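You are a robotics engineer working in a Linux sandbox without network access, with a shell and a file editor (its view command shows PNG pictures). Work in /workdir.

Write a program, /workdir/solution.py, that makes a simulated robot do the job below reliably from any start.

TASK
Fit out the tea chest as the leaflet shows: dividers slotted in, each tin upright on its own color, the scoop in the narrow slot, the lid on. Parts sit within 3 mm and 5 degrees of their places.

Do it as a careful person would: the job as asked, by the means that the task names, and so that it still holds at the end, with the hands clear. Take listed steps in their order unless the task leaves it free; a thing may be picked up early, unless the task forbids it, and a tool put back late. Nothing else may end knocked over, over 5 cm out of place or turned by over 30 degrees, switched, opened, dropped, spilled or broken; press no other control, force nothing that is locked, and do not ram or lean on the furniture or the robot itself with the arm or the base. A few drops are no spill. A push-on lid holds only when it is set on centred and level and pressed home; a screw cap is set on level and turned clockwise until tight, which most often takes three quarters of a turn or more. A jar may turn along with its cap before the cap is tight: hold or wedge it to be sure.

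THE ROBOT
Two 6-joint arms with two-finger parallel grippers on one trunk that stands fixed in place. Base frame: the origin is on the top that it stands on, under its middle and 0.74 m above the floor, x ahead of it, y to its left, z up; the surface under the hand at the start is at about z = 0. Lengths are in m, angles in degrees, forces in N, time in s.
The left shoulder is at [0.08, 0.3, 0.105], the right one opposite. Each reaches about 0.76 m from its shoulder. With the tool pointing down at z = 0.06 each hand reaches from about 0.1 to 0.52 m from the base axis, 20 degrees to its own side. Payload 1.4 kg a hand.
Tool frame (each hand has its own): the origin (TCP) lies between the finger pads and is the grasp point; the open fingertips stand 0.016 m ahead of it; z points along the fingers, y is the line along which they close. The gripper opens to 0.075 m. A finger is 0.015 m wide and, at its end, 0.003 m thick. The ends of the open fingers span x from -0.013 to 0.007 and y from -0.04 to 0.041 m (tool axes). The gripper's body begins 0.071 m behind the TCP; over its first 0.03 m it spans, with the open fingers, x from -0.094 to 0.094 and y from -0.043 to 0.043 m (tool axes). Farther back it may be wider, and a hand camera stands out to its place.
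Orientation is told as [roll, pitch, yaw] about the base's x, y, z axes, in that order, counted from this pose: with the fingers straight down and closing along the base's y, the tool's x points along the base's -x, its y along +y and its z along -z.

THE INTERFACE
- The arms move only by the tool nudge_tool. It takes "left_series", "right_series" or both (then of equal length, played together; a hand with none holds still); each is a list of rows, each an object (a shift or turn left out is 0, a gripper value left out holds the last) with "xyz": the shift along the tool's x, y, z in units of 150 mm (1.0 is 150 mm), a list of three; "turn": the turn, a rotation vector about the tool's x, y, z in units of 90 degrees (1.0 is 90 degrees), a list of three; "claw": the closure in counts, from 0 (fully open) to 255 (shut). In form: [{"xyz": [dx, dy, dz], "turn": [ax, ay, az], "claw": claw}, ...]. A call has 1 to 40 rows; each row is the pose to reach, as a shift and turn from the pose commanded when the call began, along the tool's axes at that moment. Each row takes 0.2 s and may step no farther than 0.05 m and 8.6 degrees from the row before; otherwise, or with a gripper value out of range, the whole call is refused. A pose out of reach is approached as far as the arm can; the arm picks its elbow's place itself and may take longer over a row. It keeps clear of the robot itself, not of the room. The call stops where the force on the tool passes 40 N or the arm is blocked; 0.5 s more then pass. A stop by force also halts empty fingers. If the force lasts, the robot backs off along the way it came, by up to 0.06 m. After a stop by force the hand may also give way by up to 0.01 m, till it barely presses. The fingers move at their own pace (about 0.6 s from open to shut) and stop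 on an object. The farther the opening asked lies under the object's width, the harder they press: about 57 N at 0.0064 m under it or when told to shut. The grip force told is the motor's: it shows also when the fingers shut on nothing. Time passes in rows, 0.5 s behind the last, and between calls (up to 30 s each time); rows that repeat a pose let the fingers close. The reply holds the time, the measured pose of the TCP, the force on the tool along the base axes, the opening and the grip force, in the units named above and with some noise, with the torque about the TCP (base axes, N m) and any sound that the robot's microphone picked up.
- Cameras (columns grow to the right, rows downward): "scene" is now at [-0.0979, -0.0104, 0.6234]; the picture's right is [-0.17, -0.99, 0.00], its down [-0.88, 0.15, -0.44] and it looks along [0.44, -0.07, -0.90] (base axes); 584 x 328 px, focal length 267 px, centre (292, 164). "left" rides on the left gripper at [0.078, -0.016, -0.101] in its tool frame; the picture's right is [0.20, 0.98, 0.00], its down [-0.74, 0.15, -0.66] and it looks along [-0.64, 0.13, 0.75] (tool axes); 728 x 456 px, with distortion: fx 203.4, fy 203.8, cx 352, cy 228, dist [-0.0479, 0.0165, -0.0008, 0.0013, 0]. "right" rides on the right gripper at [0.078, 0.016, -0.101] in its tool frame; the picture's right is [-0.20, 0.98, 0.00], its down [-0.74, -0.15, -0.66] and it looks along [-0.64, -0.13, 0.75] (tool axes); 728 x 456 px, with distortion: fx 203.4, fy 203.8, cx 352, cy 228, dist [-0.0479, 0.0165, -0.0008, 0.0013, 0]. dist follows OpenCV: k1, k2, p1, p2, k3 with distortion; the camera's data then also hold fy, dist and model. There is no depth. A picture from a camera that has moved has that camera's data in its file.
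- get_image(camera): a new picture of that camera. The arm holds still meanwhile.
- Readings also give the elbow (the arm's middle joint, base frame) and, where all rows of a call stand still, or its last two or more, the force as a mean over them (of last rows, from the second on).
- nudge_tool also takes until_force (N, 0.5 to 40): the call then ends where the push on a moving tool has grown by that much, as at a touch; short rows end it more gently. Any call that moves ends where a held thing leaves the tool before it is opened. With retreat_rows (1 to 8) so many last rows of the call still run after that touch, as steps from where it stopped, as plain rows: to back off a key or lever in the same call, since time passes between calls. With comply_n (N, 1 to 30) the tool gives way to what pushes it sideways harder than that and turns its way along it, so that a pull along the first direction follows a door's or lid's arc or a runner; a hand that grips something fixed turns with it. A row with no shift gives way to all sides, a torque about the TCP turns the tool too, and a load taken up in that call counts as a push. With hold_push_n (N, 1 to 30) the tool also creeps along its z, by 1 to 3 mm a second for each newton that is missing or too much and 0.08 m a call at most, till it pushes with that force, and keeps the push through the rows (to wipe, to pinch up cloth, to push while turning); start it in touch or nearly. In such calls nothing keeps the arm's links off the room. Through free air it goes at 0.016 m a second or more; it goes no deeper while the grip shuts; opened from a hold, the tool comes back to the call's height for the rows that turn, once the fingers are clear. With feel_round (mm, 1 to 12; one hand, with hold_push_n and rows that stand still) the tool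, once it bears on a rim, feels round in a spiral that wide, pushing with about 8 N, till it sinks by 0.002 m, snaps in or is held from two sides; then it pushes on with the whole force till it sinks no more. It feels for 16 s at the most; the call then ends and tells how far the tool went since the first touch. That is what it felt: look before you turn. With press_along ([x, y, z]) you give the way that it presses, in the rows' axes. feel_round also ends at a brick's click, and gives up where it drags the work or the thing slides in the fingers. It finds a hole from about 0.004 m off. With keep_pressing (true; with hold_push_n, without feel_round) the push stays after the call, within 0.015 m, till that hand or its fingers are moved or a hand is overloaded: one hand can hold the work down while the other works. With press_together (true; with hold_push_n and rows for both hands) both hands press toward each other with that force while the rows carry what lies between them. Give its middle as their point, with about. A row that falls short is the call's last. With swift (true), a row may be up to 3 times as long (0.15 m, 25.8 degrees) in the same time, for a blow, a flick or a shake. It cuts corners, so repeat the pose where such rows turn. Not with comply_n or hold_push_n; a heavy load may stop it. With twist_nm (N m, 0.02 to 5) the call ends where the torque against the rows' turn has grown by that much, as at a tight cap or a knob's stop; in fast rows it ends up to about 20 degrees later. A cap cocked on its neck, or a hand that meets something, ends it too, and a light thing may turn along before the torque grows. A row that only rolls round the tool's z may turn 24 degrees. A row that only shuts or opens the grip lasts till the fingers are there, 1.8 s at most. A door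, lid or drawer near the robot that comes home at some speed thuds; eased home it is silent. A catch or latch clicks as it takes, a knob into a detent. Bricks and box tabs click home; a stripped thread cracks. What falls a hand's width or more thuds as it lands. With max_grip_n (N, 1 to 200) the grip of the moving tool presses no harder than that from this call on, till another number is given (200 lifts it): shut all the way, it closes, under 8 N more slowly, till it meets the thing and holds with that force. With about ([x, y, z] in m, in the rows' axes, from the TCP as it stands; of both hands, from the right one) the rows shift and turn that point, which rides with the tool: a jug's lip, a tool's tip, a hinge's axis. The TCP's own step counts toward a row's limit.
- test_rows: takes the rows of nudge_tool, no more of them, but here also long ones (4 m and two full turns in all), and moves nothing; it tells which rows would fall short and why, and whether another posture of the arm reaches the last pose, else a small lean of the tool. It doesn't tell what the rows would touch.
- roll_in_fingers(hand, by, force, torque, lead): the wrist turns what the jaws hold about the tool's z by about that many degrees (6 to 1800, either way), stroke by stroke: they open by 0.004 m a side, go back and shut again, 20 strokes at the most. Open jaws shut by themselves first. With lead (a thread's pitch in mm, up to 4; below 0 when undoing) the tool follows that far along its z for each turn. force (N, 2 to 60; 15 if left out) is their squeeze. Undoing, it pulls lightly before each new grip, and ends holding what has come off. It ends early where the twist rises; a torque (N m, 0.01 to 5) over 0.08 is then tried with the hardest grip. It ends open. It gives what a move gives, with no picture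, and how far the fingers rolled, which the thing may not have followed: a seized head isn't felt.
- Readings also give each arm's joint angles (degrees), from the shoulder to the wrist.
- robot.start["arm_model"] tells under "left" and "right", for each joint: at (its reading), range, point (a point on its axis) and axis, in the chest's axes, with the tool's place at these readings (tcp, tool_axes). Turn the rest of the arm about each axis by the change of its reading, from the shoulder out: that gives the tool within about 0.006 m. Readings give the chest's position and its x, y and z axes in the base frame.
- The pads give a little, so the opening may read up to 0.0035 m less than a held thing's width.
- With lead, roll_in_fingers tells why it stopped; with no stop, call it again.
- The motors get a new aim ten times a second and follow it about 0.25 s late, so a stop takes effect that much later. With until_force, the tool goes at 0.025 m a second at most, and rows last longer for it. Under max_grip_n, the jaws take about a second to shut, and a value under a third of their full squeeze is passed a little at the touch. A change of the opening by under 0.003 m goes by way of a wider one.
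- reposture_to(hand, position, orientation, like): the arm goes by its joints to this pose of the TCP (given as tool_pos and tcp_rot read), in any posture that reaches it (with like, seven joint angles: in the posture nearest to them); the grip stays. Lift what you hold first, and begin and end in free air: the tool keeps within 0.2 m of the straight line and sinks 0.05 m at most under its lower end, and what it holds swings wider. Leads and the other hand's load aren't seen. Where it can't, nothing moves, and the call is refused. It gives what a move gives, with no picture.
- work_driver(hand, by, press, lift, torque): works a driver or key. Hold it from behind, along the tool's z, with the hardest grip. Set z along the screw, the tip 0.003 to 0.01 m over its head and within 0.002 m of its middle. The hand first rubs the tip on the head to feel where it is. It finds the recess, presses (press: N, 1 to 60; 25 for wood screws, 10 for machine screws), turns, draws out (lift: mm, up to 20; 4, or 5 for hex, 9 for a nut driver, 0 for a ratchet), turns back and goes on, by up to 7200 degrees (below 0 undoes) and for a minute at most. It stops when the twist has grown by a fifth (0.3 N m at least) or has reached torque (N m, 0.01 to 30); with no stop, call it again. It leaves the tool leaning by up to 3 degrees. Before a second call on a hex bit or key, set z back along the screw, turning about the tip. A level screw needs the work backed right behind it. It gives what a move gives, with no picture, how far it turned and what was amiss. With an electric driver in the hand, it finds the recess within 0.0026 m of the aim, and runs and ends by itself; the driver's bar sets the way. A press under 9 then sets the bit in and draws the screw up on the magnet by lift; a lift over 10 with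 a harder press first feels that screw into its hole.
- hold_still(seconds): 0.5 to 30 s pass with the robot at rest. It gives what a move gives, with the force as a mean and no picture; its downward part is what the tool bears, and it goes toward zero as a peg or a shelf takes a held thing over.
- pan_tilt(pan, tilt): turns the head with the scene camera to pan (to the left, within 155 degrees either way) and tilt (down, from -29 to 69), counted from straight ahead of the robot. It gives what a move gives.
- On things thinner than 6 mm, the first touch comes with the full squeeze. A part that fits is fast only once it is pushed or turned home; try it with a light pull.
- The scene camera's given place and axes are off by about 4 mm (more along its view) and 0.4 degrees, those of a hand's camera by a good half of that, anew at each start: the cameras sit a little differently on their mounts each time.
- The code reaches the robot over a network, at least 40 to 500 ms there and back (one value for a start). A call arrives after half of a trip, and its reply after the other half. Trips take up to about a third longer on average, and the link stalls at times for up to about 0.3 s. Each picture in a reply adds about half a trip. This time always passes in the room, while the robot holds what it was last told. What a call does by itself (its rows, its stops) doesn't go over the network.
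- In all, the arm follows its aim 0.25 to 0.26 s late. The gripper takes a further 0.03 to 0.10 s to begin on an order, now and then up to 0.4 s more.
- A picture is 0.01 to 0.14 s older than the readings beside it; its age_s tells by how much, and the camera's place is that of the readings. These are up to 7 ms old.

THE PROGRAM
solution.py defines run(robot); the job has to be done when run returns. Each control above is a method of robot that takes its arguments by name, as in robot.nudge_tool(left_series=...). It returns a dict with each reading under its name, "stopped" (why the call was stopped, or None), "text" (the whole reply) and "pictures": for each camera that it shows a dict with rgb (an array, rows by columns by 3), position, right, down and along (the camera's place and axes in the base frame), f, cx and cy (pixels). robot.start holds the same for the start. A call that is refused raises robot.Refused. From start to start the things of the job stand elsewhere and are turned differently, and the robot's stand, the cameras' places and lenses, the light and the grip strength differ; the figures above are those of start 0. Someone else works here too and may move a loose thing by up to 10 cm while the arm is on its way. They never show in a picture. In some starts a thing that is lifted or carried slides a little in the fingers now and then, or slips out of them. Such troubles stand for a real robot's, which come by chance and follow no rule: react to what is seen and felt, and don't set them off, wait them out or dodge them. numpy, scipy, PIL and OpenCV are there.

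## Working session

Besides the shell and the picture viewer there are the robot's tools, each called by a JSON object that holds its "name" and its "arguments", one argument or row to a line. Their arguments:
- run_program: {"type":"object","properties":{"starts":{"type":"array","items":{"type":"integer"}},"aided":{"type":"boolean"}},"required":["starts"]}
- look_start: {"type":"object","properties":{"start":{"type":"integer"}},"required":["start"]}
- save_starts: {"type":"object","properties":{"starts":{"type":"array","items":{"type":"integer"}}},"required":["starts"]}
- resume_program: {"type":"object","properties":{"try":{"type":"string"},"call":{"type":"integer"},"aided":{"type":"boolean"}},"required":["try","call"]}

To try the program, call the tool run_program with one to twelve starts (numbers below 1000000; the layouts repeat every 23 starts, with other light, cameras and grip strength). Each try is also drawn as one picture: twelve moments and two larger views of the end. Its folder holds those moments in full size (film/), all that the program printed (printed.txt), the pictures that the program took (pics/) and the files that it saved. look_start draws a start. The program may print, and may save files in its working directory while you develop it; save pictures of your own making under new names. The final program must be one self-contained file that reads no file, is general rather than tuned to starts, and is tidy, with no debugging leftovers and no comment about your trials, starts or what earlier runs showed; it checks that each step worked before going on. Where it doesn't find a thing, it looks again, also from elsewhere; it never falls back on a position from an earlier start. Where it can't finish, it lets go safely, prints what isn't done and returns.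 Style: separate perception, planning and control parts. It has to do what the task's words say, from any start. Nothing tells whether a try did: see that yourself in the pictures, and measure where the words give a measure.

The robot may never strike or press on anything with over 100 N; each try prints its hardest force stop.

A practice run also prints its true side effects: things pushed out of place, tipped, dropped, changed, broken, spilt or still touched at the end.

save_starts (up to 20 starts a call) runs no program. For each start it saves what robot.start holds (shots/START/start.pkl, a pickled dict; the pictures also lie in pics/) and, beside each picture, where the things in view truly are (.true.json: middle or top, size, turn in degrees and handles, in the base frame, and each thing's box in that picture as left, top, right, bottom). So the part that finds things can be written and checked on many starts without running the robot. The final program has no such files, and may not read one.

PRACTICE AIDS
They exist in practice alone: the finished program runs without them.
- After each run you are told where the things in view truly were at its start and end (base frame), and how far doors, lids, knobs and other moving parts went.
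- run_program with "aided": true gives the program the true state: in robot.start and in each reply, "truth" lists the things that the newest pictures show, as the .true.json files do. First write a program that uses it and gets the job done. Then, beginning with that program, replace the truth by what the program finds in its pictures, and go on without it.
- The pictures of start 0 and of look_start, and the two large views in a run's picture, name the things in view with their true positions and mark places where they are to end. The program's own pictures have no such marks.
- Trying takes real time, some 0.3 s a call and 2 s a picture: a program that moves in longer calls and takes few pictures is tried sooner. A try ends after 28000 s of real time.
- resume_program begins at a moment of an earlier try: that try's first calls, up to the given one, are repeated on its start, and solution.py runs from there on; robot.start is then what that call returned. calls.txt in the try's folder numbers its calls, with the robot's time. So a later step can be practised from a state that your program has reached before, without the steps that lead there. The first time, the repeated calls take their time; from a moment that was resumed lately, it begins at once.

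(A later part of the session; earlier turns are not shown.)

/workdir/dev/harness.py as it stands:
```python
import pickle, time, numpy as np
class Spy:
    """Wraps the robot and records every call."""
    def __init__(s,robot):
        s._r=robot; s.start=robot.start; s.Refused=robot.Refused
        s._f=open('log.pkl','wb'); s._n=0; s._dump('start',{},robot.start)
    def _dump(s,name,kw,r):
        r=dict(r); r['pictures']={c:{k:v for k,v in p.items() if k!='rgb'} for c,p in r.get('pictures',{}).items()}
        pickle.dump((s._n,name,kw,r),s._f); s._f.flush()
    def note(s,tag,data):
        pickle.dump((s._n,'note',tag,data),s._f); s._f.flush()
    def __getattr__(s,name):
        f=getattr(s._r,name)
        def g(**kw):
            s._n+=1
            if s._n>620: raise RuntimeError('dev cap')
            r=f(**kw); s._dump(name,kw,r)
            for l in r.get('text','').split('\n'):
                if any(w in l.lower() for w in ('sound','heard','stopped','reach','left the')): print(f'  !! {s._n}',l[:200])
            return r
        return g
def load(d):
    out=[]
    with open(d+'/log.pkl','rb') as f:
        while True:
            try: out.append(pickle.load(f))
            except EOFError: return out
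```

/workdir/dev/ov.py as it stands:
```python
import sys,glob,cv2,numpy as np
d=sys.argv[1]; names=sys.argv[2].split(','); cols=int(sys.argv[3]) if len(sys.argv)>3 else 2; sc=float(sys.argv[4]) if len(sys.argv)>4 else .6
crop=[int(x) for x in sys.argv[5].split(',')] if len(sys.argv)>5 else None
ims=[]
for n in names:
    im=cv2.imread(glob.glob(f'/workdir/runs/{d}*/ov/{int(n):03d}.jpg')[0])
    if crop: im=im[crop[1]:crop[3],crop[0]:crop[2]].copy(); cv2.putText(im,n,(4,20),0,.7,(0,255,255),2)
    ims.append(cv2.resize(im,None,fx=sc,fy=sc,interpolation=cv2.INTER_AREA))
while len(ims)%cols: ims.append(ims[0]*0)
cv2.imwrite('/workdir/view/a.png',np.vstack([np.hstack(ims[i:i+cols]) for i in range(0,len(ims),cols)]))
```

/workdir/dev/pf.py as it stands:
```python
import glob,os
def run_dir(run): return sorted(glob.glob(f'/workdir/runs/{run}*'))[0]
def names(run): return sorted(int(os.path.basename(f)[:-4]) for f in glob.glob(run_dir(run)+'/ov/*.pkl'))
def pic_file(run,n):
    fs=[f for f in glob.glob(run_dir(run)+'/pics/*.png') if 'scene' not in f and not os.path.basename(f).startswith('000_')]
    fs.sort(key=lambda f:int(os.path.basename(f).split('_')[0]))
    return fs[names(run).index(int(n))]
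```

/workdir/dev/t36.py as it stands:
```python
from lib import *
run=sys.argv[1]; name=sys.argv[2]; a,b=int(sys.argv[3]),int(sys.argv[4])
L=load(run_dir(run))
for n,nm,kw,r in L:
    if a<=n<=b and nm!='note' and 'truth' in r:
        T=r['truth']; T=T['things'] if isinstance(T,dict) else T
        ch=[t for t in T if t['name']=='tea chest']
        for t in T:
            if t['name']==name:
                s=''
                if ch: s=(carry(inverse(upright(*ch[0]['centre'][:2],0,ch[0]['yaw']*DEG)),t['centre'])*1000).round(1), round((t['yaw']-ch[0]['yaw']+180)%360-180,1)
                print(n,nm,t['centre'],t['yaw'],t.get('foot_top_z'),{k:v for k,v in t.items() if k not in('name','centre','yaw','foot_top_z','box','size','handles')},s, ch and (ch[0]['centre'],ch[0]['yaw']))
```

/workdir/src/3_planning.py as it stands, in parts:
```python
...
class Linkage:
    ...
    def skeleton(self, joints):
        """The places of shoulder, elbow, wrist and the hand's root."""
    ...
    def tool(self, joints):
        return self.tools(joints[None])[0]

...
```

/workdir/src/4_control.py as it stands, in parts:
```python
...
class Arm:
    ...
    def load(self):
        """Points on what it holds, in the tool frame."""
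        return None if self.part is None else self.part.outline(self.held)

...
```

```bash
cd /workdir/dev; awk '/^== long/,/SETBACK/' ../runs/042_start133/trace.txt | grep -v "chest r\|free vs" | cut -c1-190 | head -120
```

```text
== long divider
  plan long divider -1  0.33
    [013] divider rest r0 sup 0.26 n 214 d [-1.   2.1 -4.9] [ 1.8 -0.6 -0.4]
    [013] divider rest r0.04 sup 0.73 n 531 d [11.2  4.4  2.2] [-0.5 -0.4 -0.3]
    [013] long divider within sup 0.66 n 195 [0.83 0.16 0.03] [ 0.3 -0.  -0. ]
    [015] divider rest r0 sup 0.78 n 544 d [-0.4  0.2  0. ] [ 0.1 -0.1 -0.1]
    [015] long divider within sup 0.83 n 223 [0.1  0.07 0.05] [ 0.1 -0.  -0. ]
    [018] divider rest r0 sup 0.75 n 399 d [-0.3  0.1  0.1] [ 0.1 -0.  -0. ]
    [018] long divider within sup 0.97 n 82 [ 0.17 -0.01  0.1 ] [-0.1 -0.  -0.1]
  width 0.0041 held vs plan [-0.1 -0.2 -0.2] [-0.3  0.   0. ] [ 46. -14. 135.  50.  -7. -39.]
  plan long divider -1  0.03
  seat [ 47.  43.  63.  63.  -6. -29.]
    [021] held 0.86 n 75 | 0.88 n 76 [-0.   0.  -0.1] [ 0.  -0.1  0. ] | 0.88 n 75 [-0.1  0.  -0.3] [ 0.  -0.3  0. ]
    [023] held 0.94 n 80 | 0.93 n 78 [-0.2  0.  -0. ] [ 0.  -0.2  0. ] | 0.87 n 76 [-0.3  0.  -0.2] [ 0.  -0.4  0. ]
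    [025] held 0.85 n 79 | 0.87 n 80 [-0.1  0.   0.1] [ 0.  -0.1  0. ] | 0.84 n 78 [-0.1  0.   0.4] [0. 0. 0.]
   line [-5.55 -1.34  8.95] [-0.18  5.79  0.05] top 17.6 chest [366.6  35. ] -98.7
    [027] held 0.76 n 71 | 0.82 n 72 [-0.2  0.   0.1] [-0.  -0.3  0. ] | 0.82 n 72 [-0.3  0.   0.1] [-0.  -0.4  0. ]
   near end [-0.5  0.3 28.1] [-0.3  6.8 -0.2]
    [029] held 0.77 n 70 | 0.83 n 78 [-0.2  0.1  0.1] [ 0.  -1.   0.1] | 0.83 n 79 [-0.2  0.   0.2] [ 0.  -1.1  0. ]
   sink 30 [0.45 1.51 6.22] [ 0.21  0.88 -0.54] top 7.5 chest [365.3  35.2] -98.0
RESULT long  A F cam 22 chest 1.3 1.8
    [031] held 0.73 n 67 | 0.82 n 77 [-0.2  0.1  0.1] [ 0.  -1.1  0.1] | 0.82 n 77 [-0.3  0.   0. ] [ 0.  -1.2  0. ]
    [033] held 0.84 n 77 | 0.85 n 77 [-0.3  0.   0.1] [ 0.  -0.8  0. ] | 0.85 n 76 [-0.4  0.   0. ] [ 0. -1.  0.]
   line [-4.95 -1.97  6.49] [-0.9   5.6   0.42] top 14.9 chest [366.6  36. ] -97.9
    [035] held 0.83 n 77 | 0.84 n 77 [-0.2  0.   0.2] [ 0.  -0.8  0. ] | 0.83 n 78 [-0.2  0.   0.5] [ 0.  -0.7  0. ]
   line [-5.92 -0.71  8.09] [-0.02  5.79  0.12] top 16.8 chest [366.9  35.9] -97.4
    [037] held 0.82 n 73 | 0.85 n 76 [-0.2  0.1  0.1] [ 0.  -0.8  0.1] | 0.84 n 75 [-0.3  0.   0. ] [-0. -1.  0.]
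   near end [-0.1  0.1 28.9] [-0.1  6.2 -0.1]
    [039] held 0.16 n 16 | 0.91 n 81 [-0.4  0.1  0. ] [ 0.  -2.6  0.1] | 0.91 n 82 [-0.6  0.  -0.1] [-0. -3.  0.]
     MOVED 1
   sink 30 [-0.52  1.61  4.19] [ 0.33  3.51 -0.72] top 9.5 chest [365.5  35.4] -97.0
RESULT long  B F cam 21 chest 0.5 0.9
    [041] held 0.84 n 77 | 0.84 n 77 [ 0.1  0.  -0.1] [0.  0.1 0. ] | 0.84 n 77 [ 0.1  0.  -0.3] [0. 0. 0.]
    [043] held 0.81 n 77 | 0.81 n 77 [ 0.1  0.  -0.1] [0.  0.3 0. ] | 0.81 n 77 [ 0.1  0.  -0.1] [0.  0.3 0. ]
   line [-4.75 -0.92  6.41] [-0.74  5.66  0.4 ] top 14.9 chest [366.1  36.3] -97.5
    [045] held 0.82 n 77 | 0.82 n 77 [0.1 0.  0. ] [0.  0.4 0. ] | 0.82 n 78 [0.2 0.  0.1] [0.  0.5 0. ]
   line [-6.03 -0.65  8.25] [-0.02  5.74  0.13] top 16.8 chest [366.1  36.3] -97.3
    [047] held 0.80 n 75 | 0.81 n 76 [ 0.1  0.  -0.1] [0.  0.2 0. ] | 0.81 n 76 [ 0.1  0.  -0.1] [0.  0.2 0. ]
   near end [-0.6  0.4 30.8] [0.1 6.7 0.2]
    [050] held 0.21 n 17 | 0.75 n 75 [-0.2  0.   0. ] [ 0.  -3.2  0.1] | 0.82 n 78 [ 0.8  0.1 -1.1] [ 0.  -4.1  0.1]
     MOVED 1
   sink 30 [-0.87  1.85  4.12] [ 0.4   4.11 -0.85] top 10.3 chest [364.4  36.5] -97.5
RESULT long  C F cam 17 chest 1.2 0.0
   CLIPPED [0.  0.  0.  1.9 0.  0. ]
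    [052] held 0.74 n 66 | 0.76 n 68 [ 0.1 -0.  -0.3] [0.  0.4 0. ] | 0.80 n 72 [-0.1  0.  -0.8] [ 0.  -0.2  0. ]
    [054] held 0.81 n 78 | 0.81 n 78 [ 0.2  0.  -0.2] [0.  0.7 0. ] | 0.76 n 76 [ 0.4  0.  -0.9] [0.  0.3 0. ]
   line [-4.38 -0.62  6.02] [-0.61  5.16  0.12] top 13.8 chest [364.7  37.6] -98.1
    [056] held 0.87 n 80 | 0.84 n 78 [ 0.2  0.  -0.2] [0.  0.8 0. ] | 0.86 n 79 [ 0.2  0.  -0.5] [0.  0.6 0. ]
   line [-6.35 -0.57  8.29] [-0.08  5.94  0.03] top 17.2 chest [364.7  37.7] -98.1
    [058] held 0.83 n 79 | 0.83 n 77 [ 0.2  0.  -0.2] [0.  0.8 0. ] | 0.84 n 79 [ 0.2  0.  -0.4] [0.  0.7 0. ]
   near end [-1.1  0.  28.7] [-0.   6.9 -0.3]
    [060] held 0.84 n 77 | 0.85 n 78 [ 0.3 -0.  -0.1] [-0.   0.9  0. ] | 0.85 n 78 [ 0.4 -0.   0.1] [0.  1.1 0. ]
   sink 30 [-0.97 -0.01  3.03] [ 1.1   0.5  -0.23] top 3.8 chest [365.1  36.4] -98.2
RESULT long  D + cam 11 chest 0.6 0.4
   CLIPPED [0.  0.  0.  2.9 0.  0. ]
    [062] held 0.75 n 73 | 0.76 n 74 [ 0.2 -0.  -0.3] [ 0.   0.6 -0. ] | 0.77 n 75 [ 0.  -0.  -0.8] [ 0.   0.2 -0. ]
    [064] held 0.80 n 77 | 0.80 n 77 [ 0.3  0.  -0.1] [0.  0.9 0. ] | 0.80 n 77 [ 0.3  0.  -0.2] [0.  0.9 0. ]
   line [-2.56  0.36  5.47] [-0.7   5.51 -0.03] top 13.8 chest [364.   38.4] -98.5
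    [066] held 0.85 n 79 | 0.83 n 79 [ 0.2  0.  -0.2] [0.  0.8 0. ] | 0.83 n 79 [ 0.2  0.  -0.4] [0.  0.7 0. ]
   line [-5.72 -0.86  8.55] [0.07 5.93 0.07] top 17.4 chest [364.1  38. ] -98.5
    [068] held 0.85 n 80 | 0.85 n 79 [ 0.2  0.  -0.2] [0.  0.8 0. ] | 0.85 n 79 [ 0.2  0.  -0.3] [0.  0.7 0. ]
   near end [-1.1 -0.3 28. ] [-0.3  6.7 -0.3]
    [070] held 0.69 n 70 | 0.85 n 77 [ 0.1  0.  -0.2] [ 0.  -1.7  0. ] | 0.85 n 78 [-0.   0.  -0.6] [ 0.  -2.1  0. ]
   sink 30 [0.62 0.81 6.27] [ 0.4   0.54 -0.29] top 7.1 chest [362.9  37.7] -98.4
RESULT long  A F cam 12 chest 2.3 0.1
   CLIPPED [0.  0.  0.  2.2 0.  0. ]
    [072] held 0.65 n 69 | 0.85 n 78 [ 0.1  0.  -0.1] [ 0.  -1.7  0. ] | 0.89 n 80 [ 0.1  0.  -0.3] [ 0.  -1.9  0. ]
    [074] held 0.68 n 70 | 0.87 n 80 [ 0.2  0.  -0.1] [ 0.  -1.5  0. ] | 0.90 n 81 [ 0.3  0.  -0.2] [ 0.  -1.6  0. ]
     MOVED 1
   line [-5.57 -0.6   5.83] [-0.62  7.09  0.36] top 16.5 chest [363.9  37.9] -98.7
    [076] held 0.90 n 80 | 0.90 n 80 [-0.  0.  0.] [0.  0.1 0. ] | 0.90 n 80 [-0.   0.   0.1] [0.  0.2 0. ]
   near end [-0.7 -0.1 27.6] [ 0.2  7.  -0. ]
    [078] held 0.91 n 82 | 0.89 n 81 [-0.   0.  -0.1] [0.  0.1 0. ] | 0.91 n 82 [-0.1  0.  -0.3] [ 0.  -0.2  0. ]
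   sink 30 [ 0.64 -0.17  0.04] [-0.2   0.21 -0.3 ] top 0.4 chest [363.3  37. ] -98.8
RESULT long  B + cam 12 chest 0.8 0.4
   CLIPPED [0.  0.  5.1 7.1 0.  0. ]
    [080] held 0.88 n 79 | 0.89 n 80 [-0.1 -0.  -0.1] [ 0.  -0.2  0. ] | 0.89 n 80 [-0.2 -0.  -0.3] [ 0.  -0.5 -0. ]
    [082] held 0.86 n 80 | 0.86 n 80 [-0.   0.  -0.1] [0. 0. 0.] | 0.87 n 81 [-0.1  0.  -0.3] [ 0.  -0.2  0. ]
   line [-4.08 -0.42  5.86] [-0.63  5.54  0.17] top 14.2 chest [363.6  38.3] -98.9
    [084] held 0.85 n 79 | 0.83 n 78 [ 0.   0.  -0.1] [0. 0. 0.] | 0.85 n 79 [-0.   0.  -0.3] [ 0.  -0.2  0. ]
   line [-5.84 -0.81  7.78] [-0.11  6.02  0.13] top 16.8 chest [363.7  38. ] -98.9
    [086] held 0.90 n 80 | 0.90 n 80 [-0.1  0.   0. ] [ 0.  -0.1  0. ] | 0.90 n 80 [-0.1  0.  -0. ] [ 0.  -0.1  0. ]
   near end [-0.3 -0.1 30.1] [0.1 6.7 0. ]
    [089] held 0.84 n 76 | 0.87 n 80 [-0.2  0.   0. ] [ 0.  -1.6  0. ] | 0.87 n 80 [-0.3  0.  -0.1] [ 0.  -1.7  0. ]
   sink 30 [0.74 0.73 6.31] [-0.16  0.82 -0.24] top 7.6 chest [362.9  37.5] -98.9
RESULT long  C F cam 9 chest 0.9 0.3
   CLIPPED [0.  0.  5.5 7.4 0.  0. ]
    [091] held 0.74 n 66 | 0.76 n 66 [-0.1  0.   0.1] [ 0.  -1.4  0. ] | 0.77 n 67 [-0.1  0.   0.2] [ 0.  -1.4  0. ]
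    [093] held 0.92 n 83 | 0.94 n 84 [-0.1  0.   0.1] [ 0.  -1.4  0. ] | 0.92 n 83 [-0.1  0.   0.1] [ 0.  -1.4  0. ]
   line [-4.81 -0.83  4.21] [-0.61  5.41  0.34] top 12.3 chest [364.1  37.9] -99.0
    [095] held 0.84 n 78 | 0.88 n 81 [-0.1  0.  -0. ] [ 0.  -1.4  0. ] | 0.91 n 82 [-0.2  0.  -0.3] [ 0.  -1.6  0. ]
   line [-6.25 -1.13  7.94] [-0.22  5.77  0.01] top 16.6 chest [364.3  37.6] -99.0
    [097] held 0.84 n 76 | 0.88 n 80 [-0.2  0.   0. ] [ 0.  -1.5  0. ] | 0.88 n 80 [-0.2  0.  -0. ] [ 0.  -1.6  0. ]
   near end [-0.3  0.  27. ] [ 0.1  6.6 -0.2]
    [099] held 0.67 n 64 | 0.81 n 74 [-0.2  0.   0.1] [ 0. -2.  0.] | 0.81 n 74 [-0.3  0.   0.1] [ 0.  -2.1  0. ]
     MOVED 1
   sink 30 [-0.4   1.98  5.92] [ 1.31  2.7  -1.14] top 10.0 chest [363.7  36.9] -99.1
RESULT long  D F cam 9 chest 0.5 0.3
   CLIPPED [ 0.   0.  14.9 13.5  0.   0. ]
    [101] held 0.12 n 7 | 0.78 n 79 [-0.   0.   0.1] [  0.  -16.1   0. ] | 0.79 n 80 [-0.2  0.   1.4] [  0.  -14.9   0. ]
     MOVED 1
   CLIPPED [ 0.   0.  15.7 20.5  0.   0. ]
  !! 102 stopped in row 5 (right hand): the force on the tool passed its limit at 46 N (the readings are from after the stop); the commanded pose is now the measured one
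  SETBACK the right arm was stopped: stopped in row 5 (right hand): the force on the tool passed its limit at 46 N (the readings are from after the stop); the commanded pose is now the measu
```

```bash
cd /workdir/dev; for r in 149 136; do awk '/^== first/,/XXX/' ../runs/042_start$r/trace.txt | grep -v "chest r\|free vs" | cut -c1-150 | head -42; done; grep -B1 "RESULT.* N " ../runs/042_start1{16,59,56,26}/trace.txt | grep near | cut -c9-100
```

```text
== first short divider
  plan first short divider -1  1.47
    [216] divider rest r0 sup 0.46 n 235 d [1.9 0.3 8.3] [ 1.7  0.1 -0.7]
    [216] divider rest r0.04 sup 0.69 n 336 d [ 1.7 -6.9  5.7] [-0.8 -0.4 -0.5]
    [216] divider rest r0.13 sup 0.69 n 336 d [ 1.7 -6.9  5.7] [-0.8 -0.4 -0.5]
    [216] first short divider within sup 0.82 n 139 [ 0.02  0.05 -0.01] [-0.1 -0.  -0. ]
    [218] divider rest r0 sup 0.62 n 299 d [-1.  -0.5  5.9] [-0.4 -0.3 -0. ]
    [218] divider rest r0.04 sup 0.61 n 298 d [-1.  -0.5  5.9] [-0.4 -0.3 -0. ]
    [218] divider rest r0.13 sup 0.61 n 298 d [-1.  -0.5  5.9] [-0.4 -0.3 -0. ]
    [218] first short divider within sup 0.66 n 141 [0.   0.14 0.01] [ 0.2 -0.  -0. ]
    [221] divider rest r0 sup 0.69 n 248 d [ 0.  -0.3  3.4] [-0.  -0.3  0.1]
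    [221] divider rest r0.04 sup 0.69 n 248 d [ 0.  -0.3  3.4] [-0.  -0.3  0.1]
    [221] divider rest r0.13 sup 0.69 n 248 d [ 0.  -0.3  3.4] [-0.  -0.3  0.1]
    [221] first short divider within sup 1.00 n 73 [0.04 0.19 0.04] [ 0.3 -0.  -0. ]
  width 0.004 held vs plan [-0.1 -0.1 -3.7] [0.3 0.3 0. ] [ 46. -10. 133.  53.  -5. -52.]
  plan first short divider -1  0.04
  seat [35. 36. 77. 61.  3. 33.]
    [224] held 0.28 n 19 | 0.93 n 71 [-0.   0.   0.1] [-0. -3.  0.] | 0.92 n 70 [0.1 0.  0.4] [-0.  -2.7  0. ]
     MOVED 1
    [226] held 0.88 n 69 | 0.88 n 69 [ 0.  0. -0.] [-0.   0.1  0. ] | 0.88 n 69 [0.1 0.  0. ] [-0.   0.2  0. ]
    [228] held 0.98 n 72 | 0.98 n 72 [ 0.1  0.  -0.1] [-0.   0.1  0. ] | 0.98 n 72 [ 0.   0.  -0.3] [-0.  0.  0.]
   line [-4.53  0.77  6.97] [-0.31  8.57  0.05] top 15.6 chest [390.  -20.8] 91.5
    [230] held 0.93 n 70 | 0.93 n 70 [ 0.1  0.  -0. ] [-0.   0.2  0. ] | 0.93 n 70 [ 0.1  0.  -0.1] [-0.   0.2  0. ]
   near end [-4.7  0.8 24.8] [0.  9.3 1.4]
RESULT first A N cam 23 chest 1.9 0.1
    [232] held 0.90 n 70 | 0.90 n 70 [ 0.1  0.  -0. ] [-0.   0.1  0. ] | 0.90 n 70 [0.2 0.  0.1] [-0.   0.3  0. ]
    [234] held 1.00 n 74 | 1.00 n 74 [ 0.1  0.  -0. ] [-0.   0.1  0. ] | 1.00 n 74 [ 0.1  0.  -0.1] [-0.   0.2  0. ]
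   line [-4.23  2.02  1.62] [0.01 6.26 1.31] top 7.9 chest [389.4 -20.8] 91.3
    [236] held 1.00 n 74 | 0.97 n 73 [ 0.1  0.  -0.1] [-0.   0.1  0. ] | 0.97 n 73 [ 0.   0.  -0.3] [-0. -0.  0.]
   line [-6.63  0.06  4.3 ] [-0.1   7.73  0.86] top 12.0 chest [389.1 -21.2] 91.3
    [238] held 0.94 n 71 | 0.94 n 71 [ 0.1  0.  -0. ] [-0.   0.1  0. ] | 0.94 n 71 [ 0.1  0.  -0.1] [-0.   0.1  0. ]
   near end [-4.8  1.3 24.5] [-0.1  9.4  1.7]
RESULT first B N cam 23 chest 3.9 0.3
    [240] held 0.88 n 69 | 0.88 n 69 [0.1 0.  0. ] [-0.   0.2  0. ] | 0.89 n 71 [1.2 0.  0.2] [-0.   0.4  0. ]
    [242] held 0.94 n 72 | 0.94 n 72 [ 0.1  0.  -0. ] [-0.   0.1  0. ] | 0.94 n 72 [ 0.1  0.  -0.1] [-0.   0.1  0. ]
   line [-3.34  3.03  0.15] [0.36 6.06 1.16] top 6.2 chest [387.5 -20.6] 91.0
    [244] held 1.00 n 74 | 1.00 n 74 [ 0.1  0.  -0.1] [-0.   0.1  0. ] | 1.00 n 74 [ 0.1  0.  -0.3] [-0. -0.  0.]
   line [-4.86 -1.2   4.12] [0.07 7.66 0.78] top 11.8 chest [387.7 -21.1] 91.0
    [246] held 0.99 n 73 | 1.00 n 74 [ 0.1  0.  -0.1] [-0.   0.1  0. ] | 1.00 n 74 [ 0.   0.  -0.2] [-0.  0.  0.]
   line [-6.39  0.19  7.01] [-0.18  8.17  0.43] top 15.2 chest [387.4 -20.9] 91.0
    [248] held 0.93 n 70 | 0.93 n 70 [ 0.1  0.  -0.1] [-0.   0.1  0. ] | 0.94 n 71 [ 0.1  0.  -0.2] [-0.   0.1  0. ]
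   near end [-4.7  1.7 24.7] [0.2 9.3 1.9]
== first short divider
  plan first short divider -1  1.83
    [291] divider rest r0 sup 0.64 n 352 d [4.  0.3 2.5] [-0.8 -2.8  0. ]
    [291] divider rest r0.04 sup 0.70 n 366 d [5.6 0.3 3. ] [-0.8 -2.3  0. ]
    [291] divider rest r0.13 sup 0.70 n 366 d [5.6 0.3 3. ] [-0.8 -2.3  0. ]
    [291] first short divider within sup 0.79 n 141 [0.04 0.01 0.04] [0. 0. 0.]
    [293] divider rest r0 sup 0.74 n 360 d [-0.5  0.1  1.9] [-0.7 -1.9  0. ]
    [293] first short divider within sup 0.79 n 145 [0.19 0.05 0.07] [0. 0. 0.]
    [296] divider rest r0 sup 0.69 n 270 d [ 0.6 -0.3  0.6] [-0.4 -0.6 -0.1]
    [296] first short divider within sup 0.80 n 59 [-0.08  0.25  0.09] [ 0.6 -0.   0.1]
  width 0.0042 held vs plan [-0.3 -0.4 -0.3] [-0.1  0.3  0.1] [ 41.  -4. 127.  50.  -9. -52.]
  plan first short divider -1  0.51
  seat [ 69.  43.  63.  66. -10. -53.]
    [299] held 0.84 n 62 | 0.84 n 62 [ 0.1  0.  -0.1] [-0.   0.1  0. ] | 0.84 n 62 [ 0.1  0.  -0.2] [-0.   0.2  0. ]
    [301] held 0.85 n 63 | 0.85 n 63 [ 0.1  0.  -0.1] [-0.   0.1  0. ] | 0.85 n 63 [ 0.1  0.  -0.2] [-0.   0.1  0. ]
    [303] held 0.85 n 62 | 0.85 n 62 [ 0.2  0.  -0. ] [-0.   0.3  0. ] | 0.85 n 62 [0.5 0.  0.5] [-0.   0.9  0. ]
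   line [-5.79 -0.55  7.85] [0.05 8.41 0.06] top 16.3 chest [206.8 114.7] -146.9
    [305] held 0.87 n 62 | 0.88 n 62 [0.1 0.  0.1] [-0.   0.2  0. ] | 0.87 n 61 [0.4 0.  0.5] [-0.   0.7  0. ]
   near end [-3.8 -5.3 27.2] [-0.9 11.1 -0.4]
RESULT first A N cam 20 chest 2.7 0.0
    [307] held 0.87 n 64 | 0.87 n 64 [ 0.1  0.  -0.1] [-0.   0.1  0. ] | 0.87 n 64 [ 0.   0.  -0.2] [-0.  0.  0.]
    [309] held 0.83 n 61 | 0.83 n 61 [ 0.2  0.  -0. ] [-0.   0.3  0. ] | 0.83 n 61 [0.5 0.  0.3] [-0.   0.8  0. ]
   line [-2.07 -4.69 -0.1 ] [-1.16  7.45  0.07] top 7.4 chest [206.7 116.2] -146.8
    [311] held 0.85 n 62 | 0.87 n 63 [0.2 0.  0. ] [-0.   0.3  0. ] | 0.87 n 63 [0.6 0.  0.5] [-0.  1.  0.]
   line [-4.25 -1.96  3.75] [-0.69  8.18 -0.03] top 12.0 chest [206.8 116.2] -146.7
    [313] held 0.87 n 63 | 0.87 n 63 [0.2 0.  0. ] [-0.   0.3  0. ] | 0.84 n 61 [0.7 0.  0.6] [-0.   1.1  0. ]
   line [-6.21 -0.49  5.63] [-0.37  8.66  0.14] top 14.3 chest [206.7 116.6] -146.6
    [315] held 0.89 n 63 | 0.89 n 63 [0.  0.  0.1] [-0.   0.2  0. ] | 0.89 n 63 [0.3 0.  0.6] [-0.   0.7  0. ]
   near end [-3.8 -5.5 27.4] [-0.9 10.8 -0.3]
RESULT first B N cam 20 chest 3.6 0.1
    [317] held 0.85 n 63 | 0.85 n 63 [ 0.   0.  -0.1] [-0.   0.1  0. ] | 0.85 n 63 [-0.   0.  -0.2] [-0.  0.  0.]
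    [319] held 0.91 n 66 | 0.91 n 66 [ 0.2  0.  -0. ] [-0.   0.3  0. ] | 0.89 n 65 [0.5 0.  0.4] [-0.   0.9  0. ]
   line [-2.68 -4.27 -0.32] [-1.37  7.55  0.1 ] top 7.3 chest [205.8 117.8] -146.5
    [321] held 0.87 n 63 | 0.85 n 62 [0.2 0.  0. ] [-0.   0.3  0. ] | 0.85 n 62 [0.7 0.  0.6] [-0.   1.1  0. ]
   line [-4.48 -1.57  4.42] [-0.51  8.39  0.07] top 12.8 chest [205.6 117.8] -146.5
    [323] held 0.87 n 64 | 0.85 n 63 [0.2 0.  0. ] [-0.   0.3  0. ] | 0.88 n 64 [0.7 0.  0.6] [-0.   1.1  0. ]
   line [-5.29 -2.14  5.43] [-0.48  8.59 -0.09] top 14.0 chest [205.7 118.1] -146.3
    [325] held 0.85 n 62 | 0.85 n 62 [0.2 0.  0. ] [-0.   0.4  0. ] | 0.83 n 60 [0.6 0.  0.5] [-0.   1.1  0. ]
   line [-5.95 -0.2   7.76] [-0.09  8.67 -0.1 ] top 16.4 chest [205.4 118.2] -146.3
    [327] held 0.90 n 64 | 0.90 n 64 [0.1 0.  0.1] [-0.   0.3  0. ] | 0.87 n 61 [0.4 0.  0.6] [-0.   0.9  0. ]
   near end [-3.7 -5.5 27.5] [-0.7 10.7 -0.5]
RESULT first C N cam 20 chest 3.2 0.0
042_start116/trace.txt-   near end [-3.3 -0.7 27.8] [0.1 7.3 0. ]
042_start116/trace.txt-   near end [-3.3 -0.7 26.8] [-0.   7.1  0.3]
042_start116/trace.txt-   near end [-3.3 -1.1 27. ] [ 0.1  7.2 -0.3]
042_start116/trace.txt-   near end [-3.3 -1.1 27.8] [0.1 7.2 0.2]
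042_start159/trace.txt-   near end [14.6 -0.1 39.7] [ 0.8 -1.9  0.5]
042_start159/trace.txt-   near end [-4.3 -3.4 28.4] [-0.6 10.9 -0.3]
042_start159/trace.txt-   near end [-3.1  0.6 23.4] [ 0.3 11.6 -0. ]
042_start159/trace.txt-   near end [-3.2  0.5 23.2] [ 0.5 11.3 -0.5]
042_start159/trace.txt-   near end [-3.1  0.4 22.8] [-0.5 10.7 -0.3]
042_start159/trace.txt-   near end [-4.5 -3.4 29. ] [-0.3 10.9 -0.4]
042_start159/trace.txt-   near end [-4.3 -4.3 29.4] [-0.8 10.5 -0.3]
042_start156/trace.txt-   near end [-3.   0.3 22.7] [-1.5  6.9  0.9]
042_start156/trace.txt-   near end [-3.5  0.7 20.7] [-1.4  6.9  1. ]
042_start156/trace.txt-   near end [-3.6  0.7 20.2] [-1.4  7.2  0.6]
042_start156/trace.txt-   near end [-3.1  1.  21.6] [-1.4  6.6  1.2]
042_start126/trace.txt-   near end [-2.9  0.2 30.6] [ 0.6  7.3 -0.5]
042_start126/trace.txt-   near end [10.   0.5 35.2] [0.5 4.4 0.1]
```

```bash
cd /workdir/dev; python3 t36.py 042_start149 "short divider" 228 231 | cut -c1-220; grep -n "\[230\]\|\[228\]\|\[224\]" ../runs/042_start149/trace.txt | cut -c1-150; python3 - <<'E'
from lib import *
for n in (13,15,18,21,60,120,180,216,218,221,224,230):
    try:
        e,s,p=pickle.load(open(f"{run_dir('042_start149')}/ov/{n:03d}.pkl",'rb')); a=e.arms[s]; print(n,np.degrees(a.calibration.offsets).round(2),np.degrees(np.sqrt(np.diag(a.calibration.doubt)[:6])).round(2))
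    except Exception as x: pass
E
python3 ov.py 042_start149 216,218,221,230 2 0.55
```

```text
228 get_image [0.369, -0.054, 0.076] -178.0 [0.048, 0.104] {'tilt': 9} (array([-29.7,  19.5,  76. ]), 91.0) ([0.388, -0.024, 0.023], 91.0)
228 get_image [0.184, -0.195, 0.027] -83.0 [0.008, 0.046] {'tilt': 0} (array([-167.4,  207. ,   27. ]), -174.0) ([0.388, -0.024, 0.023], 91.0)
229 nudge_tool [0.368, -0.052, 0.059] -177.0 [0.031, 0.088] {'tilt': 10} (array([-27.6,  20.5,  59. ]), 92.0) ([0.388, -0.024, 0.023], 91.0)
229 nudge_tool [0.184, -0.195, 0.027] -83.0 [0.008, 0.046] {'tilt': 0} (array([-167.4,  207. ,   27. ]), -174.0) ([0.388, -0.024, 0.023], 91.0)
230 get_image [0.368, -0.052, 0.059] -177.0 [0.031, 0.088] {'tilt': 10} (array([-27.6,  20.5,  59. ]), 92.0) ([0.388, -0.024, 0.023], 91.0)
230 get_image [0.184, -0.195, 0.027] -83.0 [0.008, 0.046] {'tilt': 0} (array([-167.4,  207. ,   27. ]), -174.0) ([0.388, -0.024, 0.023], 91.0)
231 nudge_tool [0.366, -0.053, 0.073] -177.0 [0.053, 0.094] {'tilt': 1} (array([-28.6,  22.5,  73. ]), 92.0) ([0.388, -0.024, 0.023], 91.0)
231 nudge_tool [0.184, -0.195, 0.027] -83.0 [0.008, 0.046] {'tilt': 0} (array([-167.4,  207. ,   27. ]), -174.0) ([0.388, -0.024, 0.023], 91.0)
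326:    [224] held 0.28 n 19 | 0.93 n 71 [-0.   0.   0.1] [-0. -3.  0.] | 0.92 n 70 [0.1 0.  0.4] [-0.  -2.7  0. ]
328:    [224] chest r0 sup 0.76 n 972 d [-1.6  0.8  1.3] [-0.1 -0.3  0.5]
331:    [228] held 0.98 n 72 | 0.98 n 72 [ 0.1  0.  -0.1] [-0.   0.1  0. ] | 0.98 n 72 [ 0.   0.  -0.3] [-0.  0.  0.]
332:    [228] chest r0 sup 0.76 n 881 d [ 0.5 -0.7  1.3] [-0.1  0.  -0.1]
334:    [230] held 0.93 n 70 | 0.93 n 70 [ 0.1  0.  -0. ] [-0.   0.2  0. ] | 0.93 n 70 [ 0.1  0.  -0.1] [-0.   0.2  0. ]
335:    [230] chest r0 sup 0.75 n 767 d [0.3 3.4 0.5] [0.5 0.1 0.1]
13 [0. 0. 0. 0. 0. 0.] [0.7 1.  1.  2.  2.  3.5]
15 [ 0.   -0.42  0.11  0.46  0.6  -0.15] [0.7  0.36 0.91 1.01 0.51 3.46]
18 [-0.   -0.48  0.13  0.6   0.66 -0.2 ] [0.7  0.28 0.9  0.96 0.39 3.45]
21 [ 0.01 -0.54  0.07  0.58  0.98 -0.41] [0.7  0.24 0.9  0.92 0.35 3.44]
60 [-0.15  1.02  0.32 -0.26  0.96 -0.93] [0.63 0.15 0.56 0.57 0.13 0.86]
120 [-0.26  1.49 -0.19 -0.65  0.67 -1.12] [0.62 0.16 0.46 0.48 0.14 0.58]
216 [-0.38  1.13 -0.2  -0.16  0.78 -1.66] [0.61 0.16 0.36 0.39 0.14 0.39]
218 [-0.38  0.78 -0.18  0.08  0.73 -1.74] [0.61 0.15 0.36 0.39 0.16 0.39]
221 [-0.38  0.45 -0.18  0.36  0.65 -1.79] [0.61 0.14 0.36 0.4  0.18 0.39]
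224 [-0.37  0.28 -0.23  0.54  0.56 -1.8 ] [0.61 0.13 0.36 0.4  0.19 0.39]
230 [-0.31  0.42  0.03  0.42  0.85 -1.38] [0.61 0.14 0.34 0.37 0.14 0.3 ]
```

```bash
cd /workdir/dev; cat > t52.py <<'E'
"""lag of the joints against gravity torque"""
from lib import *
for d in sorted(glob.glob('/workdir/runs/038*'))+sorted(glob.glob('/workdir/runs/042*')):
  L=load(d); calls={n:(nm,kw) for n,nm,kw,r in L if nm!='note'}
  R={1:[],-1:[]}
  for f in sorted(glob.glob(d+'/ov/*.pkl')):
    n=int(f[-7:-4])
    e,s,p=pickle.load(open(f,'rb')); a=e.arms[s]
    if not a.heading.any() or a.tool[2,3]<0.045 or (a.part is not None and (a.tool@a.held)[2,3]<0.05): continue
    sh,el,wr,ro=a.nominal.skeleton(a.reading[None]); tip=(ro[0]+a.nominal.tool(a.reading)[:3,3])/2
    r=np.hypot(*(tip-sh[0])[:2]); re=r-np.hypot(*(el[0]-sh[0])[:2])*np.sign(a.reading[1])
    R[s].append(np.r_[r,re,a.heading,np.degrees(a.aim-a.reading)])
  for s in R:
    A=np.array(R[s])
    if len(A)<25: continue
    out=[]
    for j,col in ((1,0),(2,1),(3,None)):
        F=np.column_stack([np.ones(len(A)),A[:,2+j]]+([A[:,col]-0.3] if col is not None else []))
        c=np.linalg.lstsq(F,A[:,8+j],rcond=None)[0]; res=A[:,8+j]-F@c
        out.append(f'j{j} {c.round(2)} sd {res.std():.2f} h+{(A[:,2+j]>0).mean():.1f}')
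    print(d[-12:],s,len(A),*out)
E
python3 t52.py
```

```text
/038_start70 1 153 j1 [-0.01  0.25 -0.33] sd 0.19 h+0.6 j2 [-0.07  0.1  -0.86] sd 0.29 h+0.5 j3 [-0.14  0.3 ] sd 0.23 h+0.5
/038_start76 1 69 j1 [-0.11  0.22  0.32] sd 0.19 h+0.6 j2 [0.13 0.12 0.54] sd 0.26 h+0.8 j3 [-0.05  0.39] sd 0.20 h+0.2
/038_start78 1 81 j1 [-0.05  0.19  0.06] sd 0.21 h+0.6 j2 [-0.09  0.18 -0.39] sd 0.28 h+0.8 j3 [0.07 0.4 ] sd 0.22 h+0.2
/038_start81 1 79 j1 [-0.01  0.19 -0.96] sd 0.17 h+0.4 j2 [-0.03  0.16  1.38] sd 0.27 h+0.9 j3 [0.09 0.52] sd 0.29 h+0.1
/038_start84 -1 84 j1 [-0.05  0.17 -0.49] sd 0.16 h+0.6 j2 [0.09 0.1  1.1 ] sd 0.17 h+0.8 j3 [-0.03  0.33] sd 0.18 h+0.2
/038_start85 1 31 j1 [ 0.03  0.24 -0.6 ] sd 0.21 h+0.4 j2 [0.07 0.08 3.91] sd 0.32 h+0.8 j3 [0.03 0.43] sd 0.28 h+0.2
/038_start86 1 53 j1 [-0.09  0.22  0.07] sd 0.14 h+0.3 j2 [-0.02  0.09 -0.93] sd 0.23 h+0.8 j3 [-0.03  0.43] sd 0.19 h+0.2
/038_start86 -1 41 j1 [-0.11  0.27  0.17] sd 0.12 h+0.5 j2 [-0.07  0.09 -1.77] sd 0.18 h+0.9 j3 [-0.02  0.35] sd 0.16 h+0.1
/038_start87 1 61 j1 [-0.44  0.16 -1.6 ] sd 0.59 h+0.6 j2 [ -1.16   0.03 -29.5 ] sd 0.85 h+0.4 j3 [-0.36  0.29] sd 0.55 h+0.6
/038_start87 -1 36 j1 [-0.18  0.32  0.59] sd 0.16 h+0.4 j2 [-0.09  0.17 -5.04] sd 0.31 h+0.7 j3 [-0.14  0.47] sd 0.22 h+0.3
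/038_start88 -1 84 j1 [0.17 0.28 0.46] sd 0.41 h+0.6 j2 [0.85 0.15 6.42] sd 0.69 h+0.9 j3 [-0.44  0.41] sd 0.55 h+0.1
/038_start89 -1 76 j1 [-0.07  0.14 -0.28] sd 0.17 h+0.6 j2 [-0.15  0.15 -0.65] sd 0.20 h+0.9 j3 [0.1  0.46] sd 0.19 h+0.2
/038_start90 1 50 j1 [0.01 0.2  0.1 ] sd 0.16 h+0.5 j2 [-0.28  0.19 -2.06] sd 0.23 h+0.8 j3 [0.05 0.4 ] sd 0.19 h+0.2
/038_start90 -1 82 j1 [-0.02  0.31  0.12] sd 0.19 h+0.4 j2 [0.12 0.14 3.32] sd 0.34 h+0.7 j3 [-0.1   0.48] sd 0.27 h+0.3
/038_start91 -1 51 j1 [-0.09  0.18 -0.24] sd 0.18 h+0.6 j2 [0.12 0.15 2.68] sd 0.20 h+0.9 j3 [0.06 0.43] sd 0.18 h+0.1
042_start116 1 110 j1 [0.03 0.24 0.53] sd 0.14 h+0.6 j2 [-0.21  0.16 -0.77] sd 0.22 h+0.6 j3 [0.08 0.46] sd 0.18 h+0.5
042_start123 -1 67 j1 [0.03 0.25 0.84] sd 0.14 h+0.6 j2 [0.17 0.1  4.88] sd 0.17 h+0.5 j3 [0.14 0.34] sd 0.17 h+0.5
042_start126 -1 82 j1 [0.03 0.21 0.15] sd 0.24 h+0.6 j2 [ -0.72   0.12 -11.32] sd 0.36 h+0.5 j3 [-0.04  0.28] sd 0.27 h+0.5
042_start133 1 28 j1 [ 0.35  0.23 -3.42] sd 0.16 h+0.8 j2 [ -0.31   0.15 -10.24] sd 0.33 h+0.4 j3 [-0.06  0.4 ] sd 0.26 h+0.6
042_start133 -1 33 j1 [-0.62  0.13  2.03] sd 0.67 h+0.4 j2 [0.14 0.06 2.41] sd 0.47 h+0.8 j3 [-0.11  0.32] sd 0.32 h+0.2
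042_start136 -1 196 j1 [-0.32  0.34 -1.59] sd 0.44 h+0.4 j2 [-0.33  0.23 -6.15] sd 0.36 h+0.7 j3 [-0.29  0.54] sd 0.33 h+0.3
042_start149 -1 84 j1 [-0.99  0.57  0.92] sd 1.14 h+0.5 j2 [ -0.28   0.42 -15.19] sd 1.09 h+0.6 j3 [-0.54  0.51] sd 0.79 h+0.4
042_start156 1 29 j1 [-0.12  0.25  0.11] sd 0.14 h+0.7 j2 [ 0.18  0.12 -4.66] sd 0.28 h+0.5 j3 [-0.28  0.45] sd 0.21 h+0.5
042_start156 -1 65 j1 [-0.94  0.27  3.75] sd 0.59 h+0.4 j2 [-0.08  0.15 -3.16] sd 0.50 h+0.7 j3 [-0.15  0.42] sd 0.34 h+0.3
042_start159 -1 108 j1 [-0.01  0.28 -2.28] sd 0.38 h+0.4 j2 [-0.09  0.19 -0.69] sd 0.60 h+0.6 j3 [-0.27  0.51] sd 0.42 h+0.4
```

```bash
cd /workdir; ls; ls dev dev/src; wc -l dev/src/*
```

```text
dev
pics
runs
shots
solution.py
src
start0
view
dev:
__pycache__
baseline_041.py
bench.py
bench_make.py
cal.pkl
cal.py
cal2.py
cal_chest.py
cal_finger.py
cal_scoop.py
cal_tin.py
chest.pkl
col.py
debug.py
e1.py
ed.py
exp_div.py
harness.py
kin.py
lib.py
mask_r.npy
mont.py
ov.py
p.sh
pf.py
plot.py
probe.py
scoop_views.py
selfc.pkl
selfc2.pkl
sm.sh
t1.py
t10.py
t11.py
t12.py
t13.py
t14.py
t15.py
t16.py
t17.py
t18.py
t19.py
t2.py
t20.py
t21.py
t22.py
t22b.py
t23.py
t24.py
t25.py
t26.py
t27.py
t28.py
t29.py
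t3.py
t30.py
t31.py
t32.py
t33.py
t34.py
t35.py
t36.py
t37.py
t38.py
t39.py
t4.py
t40.py
t41.py
t42.py
t43.py
t44.py
t45.py
t46.py
t47.py
t48.py
t49.py
t5.py
t50.py
t51.py
t52.py
t6.py
t7.py
t8.py
t9.py
tins.pkl
tz.py
vis.py
wrapper.py
x1.py
x2.py
x3.py
x4.py
x5.py
x6.py
x7.py
x8.py
zoom.pyls: cannot access 'dev/src': No such file or directory
wc: 'dev/src/*': No such file or directory
```

```bash
cd /workdir/dev; cat src/0_head.py src/1_parts.py src/1b_things.py
```

```text
cat: src/0_head.py: No such file or directory
cat: src/1_parts.py: No such file or directory
cat: src/1b_things.py: No such file or directory
```

```bash
cd /workdir/dev; cat src/4_control.py
```

```text
cat: src/4_control.py: No such file or directory
```

```bash
cd /workdir/dev; cat src/5_job.py
```

```text
cat: src/5_job.py: No such file or directory
```

```bash
cd /workdir; wc -l src/*
```

```text
   108 src/0_head.py
   331 src/1_parts.py
   228 src/1b_things.py
   258 src/2_perception.py
   313 src/2b_eyes.py
   301 src/3_planning.py
   336 src/4_control.py
   310 src/5_job.py
  2185 total
```

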